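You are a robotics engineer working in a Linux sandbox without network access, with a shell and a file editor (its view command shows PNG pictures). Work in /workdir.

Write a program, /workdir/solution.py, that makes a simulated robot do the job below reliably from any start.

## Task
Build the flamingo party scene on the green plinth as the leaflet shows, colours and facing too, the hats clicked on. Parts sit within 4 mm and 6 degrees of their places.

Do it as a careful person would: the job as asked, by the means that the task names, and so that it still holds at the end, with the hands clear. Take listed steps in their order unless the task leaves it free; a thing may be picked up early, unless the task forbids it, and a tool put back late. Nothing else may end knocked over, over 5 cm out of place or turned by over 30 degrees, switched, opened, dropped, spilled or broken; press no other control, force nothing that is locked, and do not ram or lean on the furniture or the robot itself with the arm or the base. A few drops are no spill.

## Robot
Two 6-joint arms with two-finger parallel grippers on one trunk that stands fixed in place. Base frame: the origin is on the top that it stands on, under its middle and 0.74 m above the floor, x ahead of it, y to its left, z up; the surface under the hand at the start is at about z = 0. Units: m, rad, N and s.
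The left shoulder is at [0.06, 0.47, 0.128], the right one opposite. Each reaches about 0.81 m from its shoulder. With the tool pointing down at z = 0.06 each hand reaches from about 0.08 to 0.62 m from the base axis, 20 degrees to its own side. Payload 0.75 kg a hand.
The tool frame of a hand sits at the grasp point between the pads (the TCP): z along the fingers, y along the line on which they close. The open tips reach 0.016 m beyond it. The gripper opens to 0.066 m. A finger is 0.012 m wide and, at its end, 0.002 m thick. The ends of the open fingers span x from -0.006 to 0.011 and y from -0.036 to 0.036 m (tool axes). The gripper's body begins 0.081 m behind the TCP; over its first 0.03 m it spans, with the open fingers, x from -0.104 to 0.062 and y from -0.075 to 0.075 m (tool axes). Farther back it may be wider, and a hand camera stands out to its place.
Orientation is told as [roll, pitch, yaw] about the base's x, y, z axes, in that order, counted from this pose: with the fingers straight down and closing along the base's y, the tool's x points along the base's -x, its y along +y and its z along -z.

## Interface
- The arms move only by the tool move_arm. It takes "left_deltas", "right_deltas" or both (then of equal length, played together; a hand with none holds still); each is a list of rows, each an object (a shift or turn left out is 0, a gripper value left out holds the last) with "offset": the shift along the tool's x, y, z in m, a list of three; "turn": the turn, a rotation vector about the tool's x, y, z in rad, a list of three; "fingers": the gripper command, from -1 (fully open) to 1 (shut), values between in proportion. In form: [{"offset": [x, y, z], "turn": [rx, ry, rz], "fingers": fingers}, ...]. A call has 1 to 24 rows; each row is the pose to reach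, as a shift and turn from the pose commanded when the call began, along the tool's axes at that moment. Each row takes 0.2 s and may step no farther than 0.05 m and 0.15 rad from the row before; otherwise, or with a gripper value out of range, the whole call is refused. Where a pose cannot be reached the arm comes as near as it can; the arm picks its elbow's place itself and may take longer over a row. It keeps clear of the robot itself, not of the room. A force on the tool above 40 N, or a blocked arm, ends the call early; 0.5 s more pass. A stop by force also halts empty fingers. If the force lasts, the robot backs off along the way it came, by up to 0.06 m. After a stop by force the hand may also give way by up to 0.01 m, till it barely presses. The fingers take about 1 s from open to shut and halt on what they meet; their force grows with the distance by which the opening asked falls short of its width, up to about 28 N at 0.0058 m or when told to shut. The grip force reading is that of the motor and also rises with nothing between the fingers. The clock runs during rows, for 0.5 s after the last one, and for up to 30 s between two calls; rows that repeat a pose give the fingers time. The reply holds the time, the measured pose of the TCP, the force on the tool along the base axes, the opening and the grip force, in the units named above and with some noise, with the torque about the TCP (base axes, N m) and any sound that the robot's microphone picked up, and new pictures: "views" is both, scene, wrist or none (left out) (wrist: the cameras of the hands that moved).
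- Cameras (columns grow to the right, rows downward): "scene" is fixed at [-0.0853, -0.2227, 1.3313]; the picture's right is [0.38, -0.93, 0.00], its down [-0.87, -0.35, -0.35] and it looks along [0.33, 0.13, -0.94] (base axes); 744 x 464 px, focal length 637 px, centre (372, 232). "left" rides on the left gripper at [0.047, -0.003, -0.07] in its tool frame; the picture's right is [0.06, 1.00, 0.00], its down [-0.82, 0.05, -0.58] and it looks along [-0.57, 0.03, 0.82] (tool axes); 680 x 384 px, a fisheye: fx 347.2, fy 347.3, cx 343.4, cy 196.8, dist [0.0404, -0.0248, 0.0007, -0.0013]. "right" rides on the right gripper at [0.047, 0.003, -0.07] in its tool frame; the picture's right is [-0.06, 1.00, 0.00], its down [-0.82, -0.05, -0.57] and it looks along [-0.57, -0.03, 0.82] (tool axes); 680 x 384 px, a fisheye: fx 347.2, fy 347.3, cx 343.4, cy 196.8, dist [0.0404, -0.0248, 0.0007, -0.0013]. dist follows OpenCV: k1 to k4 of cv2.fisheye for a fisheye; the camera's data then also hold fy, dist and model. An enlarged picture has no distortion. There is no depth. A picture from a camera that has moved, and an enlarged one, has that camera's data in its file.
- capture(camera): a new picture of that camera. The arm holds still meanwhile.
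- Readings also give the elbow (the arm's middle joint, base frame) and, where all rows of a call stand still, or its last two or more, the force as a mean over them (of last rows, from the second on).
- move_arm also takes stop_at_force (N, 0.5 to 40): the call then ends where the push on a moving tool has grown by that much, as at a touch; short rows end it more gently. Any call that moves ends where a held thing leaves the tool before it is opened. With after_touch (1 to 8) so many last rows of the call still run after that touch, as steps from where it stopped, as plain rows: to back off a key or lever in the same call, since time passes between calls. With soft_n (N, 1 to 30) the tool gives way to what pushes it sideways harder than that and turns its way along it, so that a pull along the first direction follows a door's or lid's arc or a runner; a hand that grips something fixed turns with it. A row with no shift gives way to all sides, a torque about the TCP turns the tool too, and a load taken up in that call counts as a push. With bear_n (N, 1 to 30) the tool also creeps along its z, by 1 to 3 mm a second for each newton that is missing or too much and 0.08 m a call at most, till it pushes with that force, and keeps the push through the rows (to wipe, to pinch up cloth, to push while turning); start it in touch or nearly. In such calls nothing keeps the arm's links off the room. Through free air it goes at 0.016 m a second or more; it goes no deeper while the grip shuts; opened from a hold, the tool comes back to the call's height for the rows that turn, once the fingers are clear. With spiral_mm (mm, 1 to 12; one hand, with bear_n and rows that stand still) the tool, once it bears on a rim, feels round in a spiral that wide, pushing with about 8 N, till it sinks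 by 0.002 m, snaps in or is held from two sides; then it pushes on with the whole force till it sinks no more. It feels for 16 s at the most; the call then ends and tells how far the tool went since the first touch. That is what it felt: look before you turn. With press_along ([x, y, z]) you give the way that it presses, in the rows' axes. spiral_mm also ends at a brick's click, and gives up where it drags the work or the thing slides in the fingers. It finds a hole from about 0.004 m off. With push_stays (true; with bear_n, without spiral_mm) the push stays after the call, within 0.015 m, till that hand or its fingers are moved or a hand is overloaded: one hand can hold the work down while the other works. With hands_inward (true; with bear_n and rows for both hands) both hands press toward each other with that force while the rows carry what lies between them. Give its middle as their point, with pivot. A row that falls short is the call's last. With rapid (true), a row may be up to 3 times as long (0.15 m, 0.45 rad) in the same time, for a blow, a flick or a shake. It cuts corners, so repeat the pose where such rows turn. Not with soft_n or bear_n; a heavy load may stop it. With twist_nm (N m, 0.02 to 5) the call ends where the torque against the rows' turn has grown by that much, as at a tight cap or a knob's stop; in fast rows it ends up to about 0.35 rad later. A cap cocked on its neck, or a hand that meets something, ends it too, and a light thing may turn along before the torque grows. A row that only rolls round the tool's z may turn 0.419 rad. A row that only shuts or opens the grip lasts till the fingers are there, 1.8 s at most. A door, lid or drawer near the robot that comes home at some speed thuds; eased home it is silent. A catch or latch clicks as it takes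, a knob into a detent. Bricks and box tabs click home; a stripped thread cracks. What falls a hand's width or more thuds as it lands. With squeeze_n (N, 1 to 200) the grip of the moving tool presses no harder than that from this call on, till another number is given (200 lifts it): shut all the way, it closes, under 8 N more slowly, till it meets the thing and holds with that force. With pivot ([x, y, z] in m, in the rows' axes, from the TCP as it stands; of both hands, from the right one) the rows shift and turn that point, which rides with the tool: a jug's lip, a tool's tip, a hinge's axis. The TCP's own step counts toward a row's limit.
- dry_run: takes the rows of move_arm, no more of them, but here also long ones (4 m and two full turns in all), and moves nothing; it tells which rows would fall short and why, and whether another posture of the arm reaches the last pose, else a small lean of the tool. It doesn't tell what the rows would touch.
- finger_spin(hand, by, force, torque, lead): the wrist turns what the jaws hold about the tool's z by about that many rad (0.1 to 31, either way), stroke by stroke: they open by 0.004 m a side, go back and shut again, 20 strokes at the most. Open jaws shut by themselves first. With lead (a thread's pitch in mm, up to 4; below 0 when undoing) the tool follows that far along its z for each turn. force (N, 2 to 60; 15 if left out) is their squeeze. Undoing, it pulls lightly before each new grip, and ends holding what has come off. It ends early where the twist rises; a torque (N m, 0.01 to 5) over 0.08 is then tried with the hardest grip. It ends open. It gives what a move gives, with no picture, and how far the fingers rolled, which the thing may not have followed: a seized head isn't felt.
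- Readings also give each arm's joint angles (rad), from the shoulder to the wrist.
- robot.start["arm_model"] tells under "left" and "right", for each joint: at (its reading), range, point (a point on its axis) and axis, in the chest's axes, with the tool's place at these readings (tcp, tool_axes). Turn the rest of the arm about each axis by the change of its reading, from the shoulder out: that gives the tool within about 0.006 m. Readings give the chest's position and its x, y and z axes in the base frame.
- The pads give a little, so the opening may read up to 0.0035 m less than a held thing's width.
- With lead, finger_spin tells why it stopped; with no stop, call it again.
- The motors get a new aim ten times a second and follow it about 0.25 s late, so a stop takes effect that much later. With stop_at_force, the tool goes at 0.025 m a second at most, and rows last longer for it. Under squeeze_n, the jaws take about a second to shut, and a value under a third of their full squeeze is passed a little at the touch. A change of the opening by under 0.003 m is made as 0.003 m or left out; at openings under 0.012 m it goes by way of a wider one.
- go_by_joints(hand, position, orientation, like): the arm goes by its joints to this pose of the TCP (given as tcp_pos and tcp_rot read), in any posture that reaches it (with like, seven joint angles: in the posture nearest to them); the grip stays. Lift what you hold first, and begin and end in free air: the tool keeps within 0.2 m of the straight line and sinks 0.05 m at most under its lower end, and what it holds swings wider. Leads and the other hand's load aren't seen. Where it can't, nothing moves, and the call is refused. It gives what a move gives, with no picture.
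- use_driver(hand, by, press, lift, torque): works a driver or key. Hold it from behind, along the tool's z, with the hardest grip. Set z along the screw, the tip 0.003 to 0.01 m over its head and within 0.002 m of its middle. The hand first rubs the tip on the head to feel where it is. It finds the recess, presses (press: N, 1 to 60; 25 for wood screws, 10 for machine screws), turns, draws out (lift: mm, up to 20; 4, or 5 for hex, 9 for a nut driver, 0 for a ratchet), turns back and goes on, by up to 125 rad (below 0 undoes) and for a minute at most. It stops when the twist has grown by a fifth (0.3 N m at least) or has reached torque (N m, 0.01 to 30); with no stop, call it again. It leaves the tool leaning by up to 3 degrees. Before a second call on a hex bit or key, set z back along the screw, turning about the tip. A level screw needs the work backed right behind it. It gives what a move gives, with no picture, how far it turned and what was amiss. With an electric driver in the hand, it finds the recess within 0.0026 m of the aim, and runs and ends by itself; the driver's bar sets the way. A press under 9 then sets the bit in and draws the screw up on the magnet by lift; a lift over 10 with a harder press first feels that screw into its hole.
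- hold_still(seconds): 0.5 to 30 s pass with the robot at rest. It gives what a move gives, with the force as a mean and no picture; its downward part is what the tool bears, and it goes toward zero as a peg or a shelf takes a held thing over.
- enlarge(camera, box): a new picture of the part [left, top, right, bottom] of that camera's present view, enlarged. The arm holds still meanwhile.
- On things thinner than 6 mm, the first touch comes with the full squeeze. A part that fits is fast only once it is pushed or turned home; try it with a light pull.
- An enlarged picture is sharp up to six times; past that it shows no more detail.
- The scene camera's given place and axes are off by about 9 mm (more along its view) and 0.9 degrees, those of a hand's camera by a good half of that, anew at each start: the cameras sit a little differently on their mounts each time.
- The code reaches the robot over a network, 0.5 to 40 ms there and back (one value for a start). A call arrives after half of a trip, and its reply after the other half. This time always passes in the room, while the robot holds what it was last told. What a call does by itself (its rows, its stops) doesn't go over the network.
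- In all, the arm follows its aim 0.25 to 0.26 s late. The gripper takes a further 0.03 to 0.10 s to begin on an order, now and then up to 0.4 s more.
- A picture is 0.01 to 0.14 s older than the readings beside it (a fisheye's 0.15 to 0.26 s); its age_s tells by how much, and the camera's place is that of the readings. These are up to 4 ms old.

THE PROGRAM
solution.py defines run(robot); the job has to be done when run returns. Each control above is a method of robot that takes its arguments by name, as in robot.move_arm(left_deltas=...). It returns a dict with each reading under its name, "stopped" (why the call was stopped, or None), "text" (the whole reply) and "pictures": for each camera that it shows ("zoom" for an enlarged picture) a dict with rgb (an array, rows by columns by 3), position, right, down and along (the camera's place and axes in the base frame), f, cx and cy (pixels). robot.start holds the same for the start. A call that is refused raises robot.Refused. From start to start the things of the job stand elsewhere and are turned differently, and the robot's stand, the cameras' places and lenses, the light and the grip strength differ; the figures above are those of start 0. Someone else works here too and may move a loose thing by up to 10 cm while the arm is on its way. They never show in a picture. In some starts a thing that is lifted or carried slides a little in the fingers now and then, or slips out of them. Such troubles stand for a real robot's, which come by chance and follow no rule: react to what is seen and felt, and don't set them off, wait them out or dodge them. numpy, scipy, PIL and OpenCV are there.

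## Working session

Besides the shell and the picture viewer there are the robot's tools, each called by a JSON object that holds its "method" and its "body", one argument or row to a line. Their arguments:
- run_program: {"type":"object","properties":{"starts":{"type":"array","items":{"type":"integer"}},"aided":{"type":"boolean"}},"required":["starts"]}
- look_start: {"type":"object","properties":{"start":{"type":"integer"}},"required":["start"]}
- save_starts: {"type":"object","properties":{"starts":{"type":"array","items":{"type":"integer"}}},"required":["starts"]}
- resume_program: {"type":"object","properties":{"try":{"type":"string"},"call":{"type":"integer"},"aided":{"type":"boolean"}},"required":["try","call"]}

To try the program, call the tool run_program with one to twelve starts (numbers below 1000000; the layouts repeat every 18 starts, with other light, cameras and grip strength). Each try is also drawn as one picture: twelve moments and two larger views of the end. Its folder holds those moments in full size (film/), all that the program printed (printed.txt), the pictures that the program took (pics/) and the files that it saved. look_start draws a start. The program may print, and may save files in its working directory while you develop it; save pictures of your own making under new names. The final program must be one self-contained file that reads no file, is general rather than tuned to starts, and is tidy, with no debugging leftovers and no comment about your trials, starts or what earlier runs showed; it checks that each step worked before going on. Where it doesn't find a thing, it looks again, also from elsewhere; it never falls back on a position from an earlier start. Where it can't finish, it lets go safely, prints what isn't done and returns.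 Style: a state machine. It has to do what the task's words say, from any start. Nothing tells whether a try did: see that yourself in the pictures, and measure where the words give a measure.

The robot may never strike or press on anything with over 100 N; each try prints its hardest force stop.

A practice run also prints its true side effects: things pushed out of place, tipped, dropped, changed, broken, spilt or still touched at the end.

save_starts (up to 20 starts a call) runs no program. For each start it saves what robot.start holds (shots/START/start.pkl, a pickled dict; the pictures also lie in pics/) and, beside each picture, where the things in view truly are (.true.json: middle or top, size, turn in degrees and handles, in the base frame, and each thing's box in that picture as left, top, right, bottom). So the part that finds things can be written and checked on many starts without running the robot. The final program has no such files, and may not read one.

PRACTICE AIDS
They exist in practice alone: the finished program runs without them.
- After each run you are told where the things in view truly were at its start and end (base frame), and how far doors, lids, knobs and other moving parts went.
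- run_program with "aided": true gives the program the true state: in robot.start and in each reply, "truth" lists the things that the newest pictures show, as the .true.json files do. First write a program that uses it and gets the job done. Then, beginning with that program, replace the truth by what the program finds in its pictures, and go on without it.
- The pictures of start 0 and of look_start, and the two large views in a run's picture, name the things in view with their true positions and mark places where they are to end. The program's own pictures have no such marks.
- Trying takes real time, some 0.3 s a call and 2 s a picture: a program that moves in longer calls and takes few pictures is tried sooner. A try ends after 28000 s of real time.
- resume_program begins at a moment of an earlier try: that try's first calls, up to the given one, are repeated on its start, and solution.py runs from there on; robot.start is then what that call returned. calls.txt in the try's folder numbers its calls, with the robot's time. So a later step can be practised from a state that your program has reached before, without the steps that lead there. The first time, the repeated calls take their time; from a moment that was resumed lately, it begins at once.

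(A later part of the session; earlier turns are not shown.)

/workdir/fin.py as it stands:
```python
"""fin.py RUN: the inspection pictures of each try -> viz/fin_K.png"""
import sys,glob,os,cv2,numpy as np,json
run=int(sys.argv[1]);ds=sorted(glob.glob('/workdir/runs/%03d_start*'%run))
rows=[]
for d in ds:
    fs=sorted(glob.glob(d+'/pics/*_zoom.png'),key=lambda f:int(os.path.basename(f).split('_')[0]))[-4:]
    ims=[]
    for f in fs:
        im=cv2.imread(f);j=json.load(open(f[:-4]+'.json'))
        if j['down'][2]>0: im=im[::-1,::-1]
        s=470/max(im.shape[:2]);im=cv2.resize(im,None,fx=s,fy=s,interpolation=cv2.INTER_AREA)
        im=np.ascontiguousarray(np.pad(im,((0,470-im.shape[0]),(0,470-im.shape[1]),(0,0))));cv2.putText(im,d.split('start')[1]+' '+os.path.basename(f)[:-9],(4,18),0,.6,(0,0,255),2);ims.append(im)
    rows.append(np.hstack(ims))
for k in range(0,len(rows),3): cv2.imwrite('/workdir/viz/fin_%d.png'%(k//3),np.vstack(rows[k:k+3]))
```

View /workdir/viz/z_172.png

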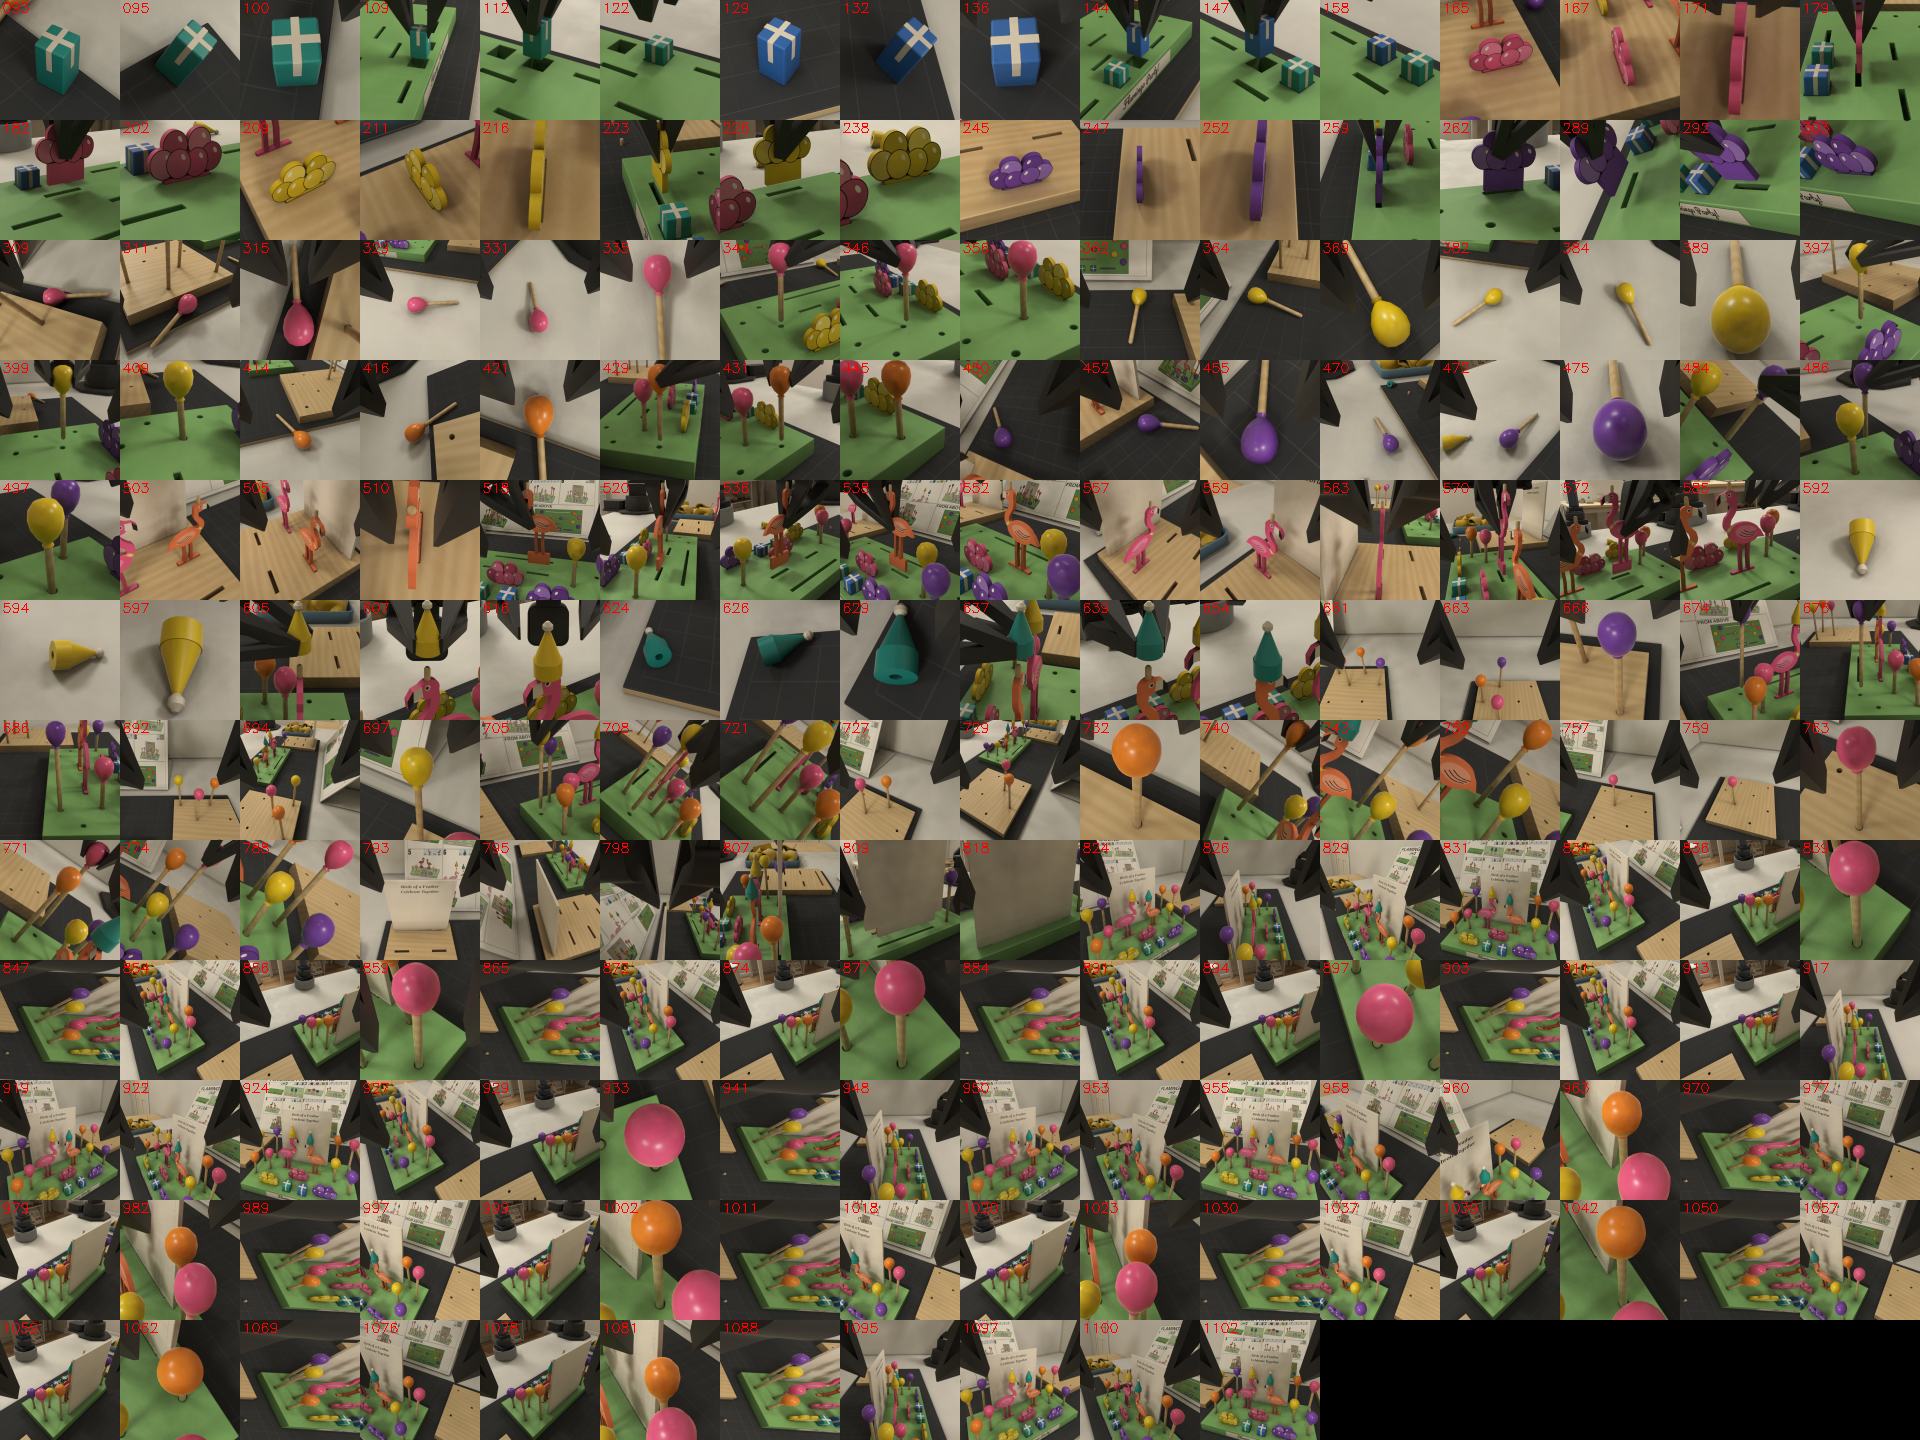

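```bash
cd /workdir && cmp solution.py bak/solution_036_final.py && python3 fin.py 61 && ls viz/fin_*.png && wc -l src/*.py solution.py
```

```text
viz/fin_0.png
viz/fin_1.png
viz/fin_2.png
viz/fin_3.png
   171 src/a_geometry.py
   108 src/b_kinematics.py
   145 src/c_camera.py
   137 src/d_arm.py
   218 src/e_plinth.py
   200 src/f_shapes.py
   183 src/g_seeing.py
   317 src/h_scene.py
   316 src/i_planning.py
   108 src/j_landing.py
   512 src/k_job.py
  2397 solution.py
  4812 total
```

```bash
cd /workdir && cat src/k_job.py
```

```text
# -------------------------------------------------------- the state machine

# The first look round, for the left hand (mirrored for the right): the point of the table looked at,
# azimuth and elevation of the line of sight, its length, and the camera's roll.
SURVEY = [(0.31, 0.0, -75, 50, 0.30, 0), (0.31, 0.0, -50, 70, 0.3, -70), (0.31, 0.0, -30, 65, 0.30, 0),
          (0.31, 0.0, -50, 70, 0.3, 60), (0.31, 0.0, -5, 55, 0.28, 0), (0.42, 0.1, -10, 70, 0.3, 0),
          (0.42, 0.2, 0, 50, 0.33, 0), (0.42, 0.33, 25, 60, 0.3, 0), (0.42, 0.36, -30, 75, 0.3, 0),
          (0.42, 0.2, -40, 70, 0.3, 0), (0.2, 0.12, -60, 75, 0.33, 0), (0.17, 0.1, -120, 65, 0.33, 0),
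          (0.15, 0.22, -115, 75, 0.33, 0), (0.2, 0.33, -90, 70, 0.33, 0), (0.22, 0.4, -40, 85, 0.33, 0),
          (0.26, 0.46, 15, 70, 0.33, 0)]
# Where a lost part is looked for.
SEARCH = np.c_[(*combinations((0.13, 0.29, 0.45), (-0.36, -0.18, 0, 0.18, 0.34)), np.full(15, 0.02))]
PATIENCE = 8    # setbacks with one part before it is left undone
HOVER = 12 * MM
LEAN = 3 * DEG  # how far a stick tips towards a side of its hole
DRAG = 13       # N; a rising hand mostly reads less than that from its joints' friction alone


def cube(middle, half):
    return middle + half * np.r_[np.eye(3), -np.eye(3)]


class Job:
    """Each state is a method that does its step, checks it, and returns the next state."""

    def __init__(self, robot):
        self.arms = [Arm(robot, side) for side in SHOULDERS]
        self.arms[0].other, self.arms[1].other = self.arms[::-1]
        self.scene = self.part = self.grip = self.landing = None
        self.place = None       # where the part is to be put down, if not in its seat
        self.way = None         # the joint angles on the last stretch to the part
        self.holding = False
        self.views = []
        self.shunned = []       # the camera's places before setbacks
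        self.setbacks = 0
        self.inspected = False
        self.reviewed = False   # since the last inspection
        self.finishing = 0      # tries at ending safely

    # ---- helpers

    def loaded_hand(self):
        return self.grip.hand(self.scene.obstacles(self.part), self.part.shape)

    def park(self, *arms):
        """Takes the arms to rest, fingers open. One that finds no path lets the other go first and backs out."""
        for second_try, arm in itertools.product((False, True), sorted(arms, key=lambda arm: -arm.tool[2, 3])):
            hand, rest = Hand(arm, self.scene.obstacles(), arm.opening), rest_joints(arm)
            if np.abs(arm.q - rest).max() > 0.1:
                if second_try:
                    self.withdraw(hand)
                    hand.go(rest)
                elif route := hand.route(arm.q, rest):
                    arm.follow(*route)
            if second_try and arm.opening < OPEN - 3 * MM:
                arm.grip(OPEN)

    def nearest_arm(self, point):
        """The nearer of the arms whose hands are empty."""
        if self.holding:
            return self.grip.arm.other
        return min(self.arms, key=lambda arm: norm(SHOULDERS[arm.side] - point))

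    def look_at(self, arm, sights, elevations, distances, frame_points=None, unknown=np.zeros((0, 16))):
        """Views of the sights from two sides, enlarged to the frame's points if there are any."""
        obstacles, screens, views = np.r_[self.scene.obstacles(), unknown], self.scene.obstacles(self.part), []
        for route in viewpoints(arm, obstacles, sights, screens, elevations, distances, self.shunned[-4:]):
            arm.follow(*route, hold=3)
            views.append(arm.look() if frame_points is None else arm.zoom(frame_points))
        return views

    def look_from_above(self, arm, target, clearance):
        """Views of a stretch of table, with the hand kept over whatever may stand there."""
        return self.look_at(arm, cube(target * [1, 1, 0] + 0.04 * Z, 0.02), (65, 50, 80),
                            max(0.22, clearance + 0.1) + np.array([0, 0.06, 0.12]),
                            unknown=box(pose(0.45 * X), (0.22, 0.6, clearance)))

    def check_hold(self):
        """Follows the held part with the hand, and makes sure that it is still there."""
        self.part.T = self.grip.arm.tool @ inv(self.grip.G)
        if not 0.3 * self.grip.width < self.grip.arm.opening < self.grip.opening - 2 * MM:
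            self.holding = False
            raise Setback(f"the {self.part} is not in the hand")

    def doubt_stand(self):
        """The first time that an untouched part is off its place, what it stands on may have been moved."""
        if not (self.part.handled or self.part.missed):
            self.part.missed = True
            raise Displaced(f"the {self.part} has been moved", 0.25)

    def withdraw(self, hand, rise=0.0):
        if len(way := hand.retreat(rise)):
            hand.arm.follow(way, pace=0.5)

    def tilt(self, pivot, wanted):
        """Tips the held part about the pivot till it lies the wanted way from there, in the pivot's frame."""
        arm = self.grip.arm
        for _ in range(3):
            swing = np.cross(unit(apply(inv(pivot), self.part.heart)[0]), wanted)
            log("tilt", 1000 * apply(inv(pivot), self.part.heart)[0], 1000 * swing)
            if norm(swing) < LEAN / 4:
                break
            arm.follow(arm.joints_for(pivot @ from_twist(np.r_[0, 0, 0, swing]) @ inv(pivot) @ arm.tool), hold=2)
            self.check_hold()

    def let_go(self):
        """Opens the fingers and withdraws them. A part that tips against one could be dragged along."""
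        arm = self.grip.arm
        arm.follow(arm.q)
        hand = self.grip.opened_wide(self.scene.obstacles())
        log("let go", 1000 * self.grip.opening, 1000 * hand.opening)
        arm.grip(hand.opening)
        self.holding = False
        self.withdraw(hand)

    def give_up_hold(self):
        """Lets go; a part that is still held is first lowered as far as there is room."""
        arm = self.grip.arm
        if self.holding:
            self.holding = False
            way = arm.joints_for(shifted(arm.tool, np.outer(np.arange(0, 0.4, 0.006), -Z)))
            way = way[np.logical_and.accumulate(self.loaded_hand().room(way) > 0)]
            if len(way):
                arm.follow(way, hold=2)
                self.check_hold()
        self.let_go()

    def hover_over(self, poses, height):
        """Carries the part to that height over the easiest of the poses that there is room for."""
        hand, grip, arm = self.loaded_hand(), self.grip, self.grip.arm
        targets = shifted(poses @ grip.G, height * Z)
        apart = norm(to_twist(inv(targets) @ arm.tool) / np.repeat([0.03, 0.3], 3), axis=1)
        least_room = -min(2 + 2 * grip.setbacks, 7) * MM      # the hand's balls have that much to spare
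        if apart.min() < 1 and len(grip.easiest(poses[[apart.argmin()]], hand.obstacles, least_room)):
            arm.follow(*arm.joints_for(shifted(targets[apart.argmin()], [8 * MM * Z, 0 * Z])), hold=2)
            return True
        self.park(arm.other)
        if hand.room(arm.q)[0] < FREE / 2:
            self.withdraw(hand, LIFT - HOVER)
        for T in grip.easiest(poses, hand.obstacles, least_room)[:5]:
            way = hand.way_out(shifted(T @ grip.G, height * Z), LIFT - HOVER)
            route = way is not None and hand.route(arm.q, way[-1])
            if route:
                arm.follow(*route, way[::-1], hold=2)
                return True
        return False

    def seat_points(self):
        """Points round the part and its seat, for a picture of both."""
        return np.r_[apply(self.part.T, self.part.shape.corners.clip(None, 0.12)),
                     cube(self.scene.mouth(self.part)[:3, 3], 0.035)]

    def seen_in_seat(self):
        """Whether the other hand's camera shows the part in its seat."""
        part, scene = self.part, self.scene
        self.views = [self.grip.arm.other.zoom(self.seat_points())]
        scene.register(self.views)
        seat = nearest_turn(scene.goal(part), part.shape, part.T)
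        if part.shape.top_heavy:
            seat = pose(seat[:3, 3], part.T[:3, :3])
        fit = fit_outline(part, seat, self.views, scene.obstacles(part), (5, 3, 1.5, 1), (2 * MM, 0.04))
        log("sits", str(part), float(fit.support), 1000 * to_twist(inv(seat) @ fit.T))
        sight = unit(seat[:3, 3] - self.views[0].eye)
        T = shifted(fit.T, sight * (sight @ (seat - fit.T)[:3, 3]))     # one view tells little about the distance
        if fit.support > 0.3 and scene.in_seat(part, T):
            part.T = T
            return True
        return False

    # ---- states

    def survey(self):
        """Looks round with both hands, calibrates them on the plinth and finds the things.
        After a setback, the looks come from other sides."""
        views = []
        for arm in self.arms:
            arm.follow(rest_joints(arm))
        for arm in self.arms[::-1]:
            mirror = np.sign(SHOULDERS[arm.side][1])
            for x, y, azimuth, elevation, distance, roll in SURVEY:
                target = np.array([x, y * mirror if y else -0.04, 0.02])
                azimuth = mirror * (azimuth - 6 * self.setbacks)
                arm.follow(arm.sighting(target, azimuth * DEG, elevation * DEG, distance, mirror * roll * DEG), hold=2)
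                views.append(arm.look())
            arm.follow(rest_joints(arm))
        self.scene = Scene(calibrate(self.arms, views), views)
        self.scene.find(self.scene.parts, views)
        self.scene.find_studs(views)
        return self.choose

    def choose(self):
        """Takes up the next part in the leaflet's order; parts with no known place are looked for first."""
        waiting = [part for part in self.scene.parts if not part.seated and part.setbacks < PATIENCE
                   and (part.bearer is None or part.bearer.setbacks < PATIENCE)]
        missing = [part for part in waiting if part.T is None]
        self.part, self.grip, self.place = (missing + waiting + [None])[0], None, None
        self.views = []
        if missing:
            return self.search
        if self.reviewed or not (waiting or self.inspected):
            return self.inspect
        return self.locate if waiting else self.finish

    def search(self):
        """Looks for a lost part, first where it was last seen, then farther and farther from there."""
        part, scene = self.part, self.scene
        missing = [other for other in scene.parts if other.T is None]
        clearance = RACK_TOP + max(other.shape.height for other in missing)
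        first = scene.plinth[:3, 3] if part.lost_at is None else part.lost_at
        views = []
        for target in [first, *sorted(SEARCH, key=lambda target: norm(target - first))]:
            arm = self.nearest_arm(target)
            self.park(*self.arms if not views else [arm.other])
            try:
                views += self.look_from_above(arm, target, clearance)
            except Setback:
                continue
            scene.find([other for other in missing if other.T is None], views[-6:])
            if part.T is not None:
                return self.choose
        raise Setback(f"the {part} was not found", PATIENCE / 3)

    def locate(self):
        """Takes a close look at the part."""
        part, scene = self.part, self.scene
        self.park(*self.arms)
        grip, known = direct_grip(scene, part, self.arms, scene.obstacles(part)), part.T
        extent = norm(part.shape.corners - part.shape.heart, axis=1).max() + 0.012
        self.views = self.look_at(grip.arm if grip else self.nearest_arm(part.heart),
                                  apply(part.T, part.shape.mark_points * [0, 1, 1]), (50, 35, 65, 80),
                                  max(0.17, 2.3 * extent) + np.array([0, 0.05, 0.11]), cube(part.heart, extent))
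        scene.find([part], self.views)
        found, part.T = part.T, known
        if found is None or norm(apply(found, part.shape.heart) - part.heart) > 12 * MM:
            self.doubt_stand()
        if found is None:
            self.park(*self.arms)
            part.lose()
            raise Setback(f"the {part} is not where it was")
        part.T, part.seated = found, scene.sits_right(part, found)
        return self.choose if part.seated else self.plan

    def plan(self):
        """Picks the hand and its grip."""
        self.grip, self.place = best_grip(self.scene, self.part, self.arms)
        log("grip", self.grip.arm.side, 1000 * apply(self.grip.G, [0.0025, 0, 0.016])[0], self.grip.G[:3, 2], 1000 * self.grip.opening, float(self.grip.cost), self.place is not None)
        return self.approach

    def approach(self):
        """Brings the hand before the part and lets its own camera see that the part is still there."""
        part, scene, grip = self.part, self.scene, self.grip
        self.park(grip.arm.other)
        hand, planned = grip.hand(scene.obstacles()), part.heart
        way = hand.way_out(scene.grounded(part) @ grip.G)
        if way is None:
            raise Setback(f"there is no room to reach the {part}")
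        grip.arm.grip(grip.opening)
        hand.go(way[-1], hold=3)
        view = grip.arm.zoom(np.r_[apply(part.T, part.shape.corners), cube(part.heart, 0.02)])
        view.play = 0.3 * MM
        self.views.append(view)
        alone = fit_outline(part, part.T, [view], scene.obstacles(part), (4, 2.5, 1.5), (2 * MM, 0.02))
        fit = fit_outline(part, alone.T, self.views, scene.obstacles(part), (3, 2, 1))
        log("approach", float(alone.support), float(fit.support), 1000 * (apply(fit.T, part.shape.heart)[0] - part.heart))
        if alone.support < 0.15:
            self.doubt_stand()
            raise Setback(f"the {part} is no longer where it was")
        part.T = fit.T if part.shape.turns else shifted(part.T, apply(fit.T, part.shape.heart)[0] - planned)
        tools = grip.arm.tool_at(way[::-1])
        self.way = grip.arm.joints_for(shifted(tools, (scene.grounded(part) @ grip.G - tools[-1])[:3, 3]))
        return self.grasp

    def grasp(self):
        """Takes the part; one that is in its seat already only has to be set right."""
        part, grip, arm = self.part, self.grip, self.grip.arm
        arm.follow(self.way, pace=0.4, hold=2)
        log("grasp error", 1000 * to_twist(inv(part.T @ grip.G) @ arm.tool))
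        arm.grip(0)
        log("width", arm.opening, arm.reply[arm.side + "_grasp_force"])
        grip.G = inv(part.T) @ arm.tool
        self.holding, part.handled, self.landing = True, True, Landing(grip, part.shape)
        self.check_hold()
        if (part.bearer or part.shape.top_heavy) and self.scene.in_seat(part, part.T):
            self.landing.aim_at(self.scene.mouth(part), part.T)
            return self.straighten if part.clicked else self.click if part.bearer else self.lean
        return self.lift

    def lift(self):
        """Draws the part up. A stick that leans may bind in its hole and take the rack along, so it is
        set upright first. A part that feels heavy all the same is let down and taken anew."""
        part, arm = self.part, self.grip.arm
        if part.shape.top_heavy and part.T[2, 2] > np.cos(3 * LEAN):
            self.tilt(pose(apply(part.T, part.shape.depth / 2 * Z)[0]), Z)
        start, height = arm.q, arm.tool[2, 3]
        for stretch in filter(len, np.split(self.loaded_hand().retreat(LIFT), [3])):
            arm.follow(stretch, pace=0.5)
            log("lift", 1000 * (arm.tool - arm.tool_at(start))[:3, 3], arm.reply[arm.side + "_ft_force"])
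            if arm.reply[arm.side + "_ft_force"][2] < -DRAG - 1.5 * part.setbacks:
                arm.follow(start, pace=0.1, hold=2)
                log("lowered", 1000 * (arm.tool[2, 3] - height), arm.reply[arm.side + "_ft_force"])
                self.holding = arm.tool[2, 3] > height + 8 * MM     # if it won't go back, it has come out
                raise Setback(f"the {part} did not come free at once")
        self.check_hold()
        return self.carry if self.place is None else self.put_down

    def put_down(self):
        """Lays the part on the bare table, to be taken anew."""
        grip, arm = self.grip, self.grip.arm
        if not self.hover_over(self.place[None], HOVER):
            self.place = better_place(self.scene, self.part, grip, self.arms)
            raise Setback(f"there is no room to put the {self.part} down")
        self.check_hold()
        tips = hand_balls(round(grip.opening, 3))[:FINGER_BALLS]
        sunk = -gaps(self.scene.floors, apply(self.place @ grip.G, tips[:, :3]), tips[:, 3]).min()
        arm.follow(arm.joints_for(shifted(self.place @ grip.G, (1 * MM + max(sunk, 0)) * Z)), pace=0.1, hold=2)
        self.check_hold()
        self.let_go()
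        self.part.put_downs += 1
        if self.part.put_downs > 2 and not self.finishing:
            raise Setback(f"the {self.part} had to be put down again and again")
        return self.choose

    def carry(self):
        """Brings the part over its seat."""
        part, scene = self.part, self.scene
        if not self.hover_over(seated_poses(scene.goal(part), part.shape), part.shape.depth + HOVER):
            if part.shape.turns != 1 or self.grip.setbacks > 2.5:   # a flat part may topple when it is put down
                self.place = better_place(scene, part, self.grip, self.arms)
            raise Setback(f"there is no room to bring the {part} to its seat")
        self.check_hold()
        return self.measure

    def measure(self):
        """The other hand looks where the seat is, and how the part lies in the fingers."""
        part, scene, grip = self.part, self.scene, self.grip
        ends, body = np.outer((-1, 1), part.shape.span * Y), np.outer((0.15, 0.3), part.shape.height * Z)
        sights = np.r_[apply(scene.mouth(part), ends + 1 * MM * Z), apply(part.T, np.r_[ends, body])]
        self.views = self.look_at(grip.arm.other, sights, (30, 20, 40, 52), (0.16, 0.2, 0.26, 0.33), self.seat_points())
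        self.check_hold()
        unsure = 2 - (scene.register_on(part.bearer, self.views) if part.bearer else scene.register(self.views))
        views = [view.carried(grip.arm.tool) for view in self.views]
        fit = fit_in_hand(part, grip.arm.tool, views, scene.obstacles(part))
        change = to_twist(inv(part.T) @ fit.T)
        log("in hand", 1000 * change, float(fit.support), unsure, "plinth", 1000 * scene.plinth[:2, 3], 1000 * scene.plinth[1, 0])
        if fit.support < 0.35:
            raise Setback(f"the {part} could not be made out in the hand", 0.7)
        part.T, grip.G = fit.T, inv(fit.T) @ grip.arm.tool
        if norm(change[3:5]) > 0.07 or norm(change[:3]) > 7 * MM:
            raise Setback(f"the {part} has moved in the fingers", 0.25)
        if unsure == 2 and grip.setbacks > 0.4:
            raise Displaced("the plinth is not where it was")
        if unsure == 2 or unsure and grip.setbacks < 0.9:
            raise Setback(f"the seat of the {part} was not seen from two sides", 0.5)
        return self.insert

    def insert(self):
        """Lets the part's foot down into its seat."""
        part, landing = self.part, self.landing
        landing.aim_at(self.scene.mouth(part), part.T)
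        if not landing.touch_down():
            raise Setback(f"the {part} did not find its way in", 0.4)
        if part.bearer:
            return self.click
        home = landing.slide_home()
        self.check_hold()
        if not (home or self.seen_in_seat()):
            self.withdraw(self.loaded_hand(), LIFT)
            raise Setback(f"the {part} stuck on its way in")
        return self.lean if part.shape.top_heavy else self.release

    def click(self):
        """Presses a hat home. On its peg it counts as put down: a pull might lift the bearer with it."""
        self.holding = False
        self.part.clicked = self.landing.click_home()
        self.check_hold()
        if not self.part.clicked:
            raise Setback(f"the {self.part} was not heard to click on", PATIENCE / 3)
        return self.straighten

    def straighten(self):
        """A flamingo that stays tipped in its slot takes its hat too far aside. So it is set upright by the hat."""
        part, bearer = self.part, self.part.bearer
        self.holding, bearer.T = False, self.scene.goal(bearer)
        self.tilt(self.scene.mouth(part) @ pose((bearer.shape.depth / 2 - part.seat[2, 3]) * Z), Z)
        return self.release

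    def lean(self):
        """A tall stick tips over in its square hole, too far if into a corner. So it is leant on a side."""
        pivot = self.scene.mouth(self.part) @ pose(-self.part.shape.depth / 2 * Z)
        sides = np.array([X, Y, -X, -Y])
        self.tilt(pivot, Z + LEAN * sides[(sides @ apply(inv(pivot), self.part.heart)[0]).argmax()])
        return self.release

    def release(self):
        """Lets go, and looks whether the part stays in its seat."""
        self.let_go()
        self.part.seated, self.inspected = self.seen_in_seat(), False
        if not self.part.seated:
            raise Setback(f"the {self.part} was not seen in its seat")
        return self.choose

    def recover(self):
        """After a setback: goes on with a part that is still held, else lets go and starts afresh."""
        part = self.part
        if self.holding:
            self.check_hold()
            if gaps(self.scene.floors, apply(part.T, part.shape.corners)).min() < 3 * MM:
                self.withdraw(self.loaded_hand(), LIFT)
            take_anew = self.grip.setbacks > 2.5 and part.shape.turns != 1
            if self.place is None and (take_anew or part.setbacks >= PATIENCE):
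                self.place = better_place(self.scene, part, self.grip, self.arms)
            if part.setbacks < PATIENCE + 2:
                return self.carry if self.place is None else self.put_down
        if self.grip:
            self.give_up_hold()
        return self.choose

    def review(self):
        """Looks from above where the plinth, the racks and the mat have got to; a hand with a part makes way.
        Without the plinth the job ends: the hands could not even keep clear of it."""
        scene, views = self.scene, []
        if self.holding:
            self.withdraw(self.loaded_hand(), LIFT)
            self.park(self.grip.arm.other)
            self.loaded_hand().go(rest_joints(self.grip.arm))
            self.check_hold()
        else:
            self.park(*self.arms)
        for _ in range(3):
            for target in (scene.plinth[:3, 3], *scene.racks[:, :3]):
                arm = self.nearest_arm(target)
                if not self.holding:
                    self.park(arm.other)
                try:
                    views += self.look_from_above(arm, target, RACK_TOP + max(p.shape.height for p in scene.parts))
                except Setback:
                    continue
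            if scene.find_plinth(views):
                scene.follow_stands(views)
                self.reviewed = any(part.seated for part in scene.parts)
                return self.recover if self.holding else self.choose
            self.shunned += [view.eye for view in views[::-1]]
        print("The plinth was not found.")
        return self.finish

    def inspect(self):
        """A look at all that is built. A part that no longer shows in its seat gets its turn again."""
        scene, views = self.scene, []
        tops = np.vstack([apply(scene.goal(part), (part.shape.height + 3 * MM) * Z)
                          for part in scene.parts if part.bearer is None])
        reviewed, self.reviewed, self.inspected = self.reviewed, False, True
        for arm in self.arms:
            self.park(*self.arms)
            views += self.look_at(arm, tops, (35, 25, 50), (0.26, 0.32), np.r_[tops, apply(scene.plinth, RIMS)])
        if not scene.register(views) and not reviewed:
            raise Displaced("the plinth is not where it was")
        for part in (part for part in scene.parts if part.seated):
            score, T = scene.try_pose(part, part.T, views)
            log("inspect", str(part), float(score), 1000 * to_twist(inv(scene.goal(part)) @ T))
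            if score > 0.25:
                part.T = T
            if score <= 0.25 or not scene.sits_right(part, T):
                part.seated, part.trouble, part.setbacks = False, "it was not seen in its seat", part.setbacks + 1.5
        return self.choose

    def finish(self):
        """Lets go of whatever is held, as low as may be, and takes the hands away."""
        self.finishing += 1
        if self.holding and self.finishing == 1:
            self.place = better_place(self.scene, self.part, self.grip, self.arms)
            if self.place is not None:
                self.put_down()
        if self.grip:
            self.give_up_hold()
        self.park(*self.arms)
        return None

    def after(self, setback):
        """Counts the setback and gives the state to go on with."""
        self.setbacks += setback.weight
        self.shunned += [view.eye for view in self.views[:2]]
        if self.part:
            self.part.setbacks += setback.weight
            self.part.trouble = str(setback)
        if self.grip:
            self.grip.setbacks += setback.weight
        if self.scene is None:
            print(f"The first look round failed: {setback}.")
            return self.survey if self.setbacks < 3 else None
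        if self.finishing or self.setbacks > 6 * PATIENCE:
            return self.finish if self.finishing < 3 else None
        return self.review if isinstance(setback, Displaced) else self.recover

    def report(self):
        undone = [part for part in (self.scene.parts if self.scene else kit()) if not part.seated]
        for part in undone:
            print(f"Not done: the {part} is not in its place ({part.trouble}).")
        if not undone:
            print("The scene is built.")


def run(robot):
    job = Job(robot)
    state = job.survey
    while state:
        try:
            state = state()
        except Setback as setback:
            state = job.after(setback)
        except (ValueError, IndexError, cv2.error) as error:
            state = job.after(Setback(f"a reckoning failed: {error}"))
    job.report()
```

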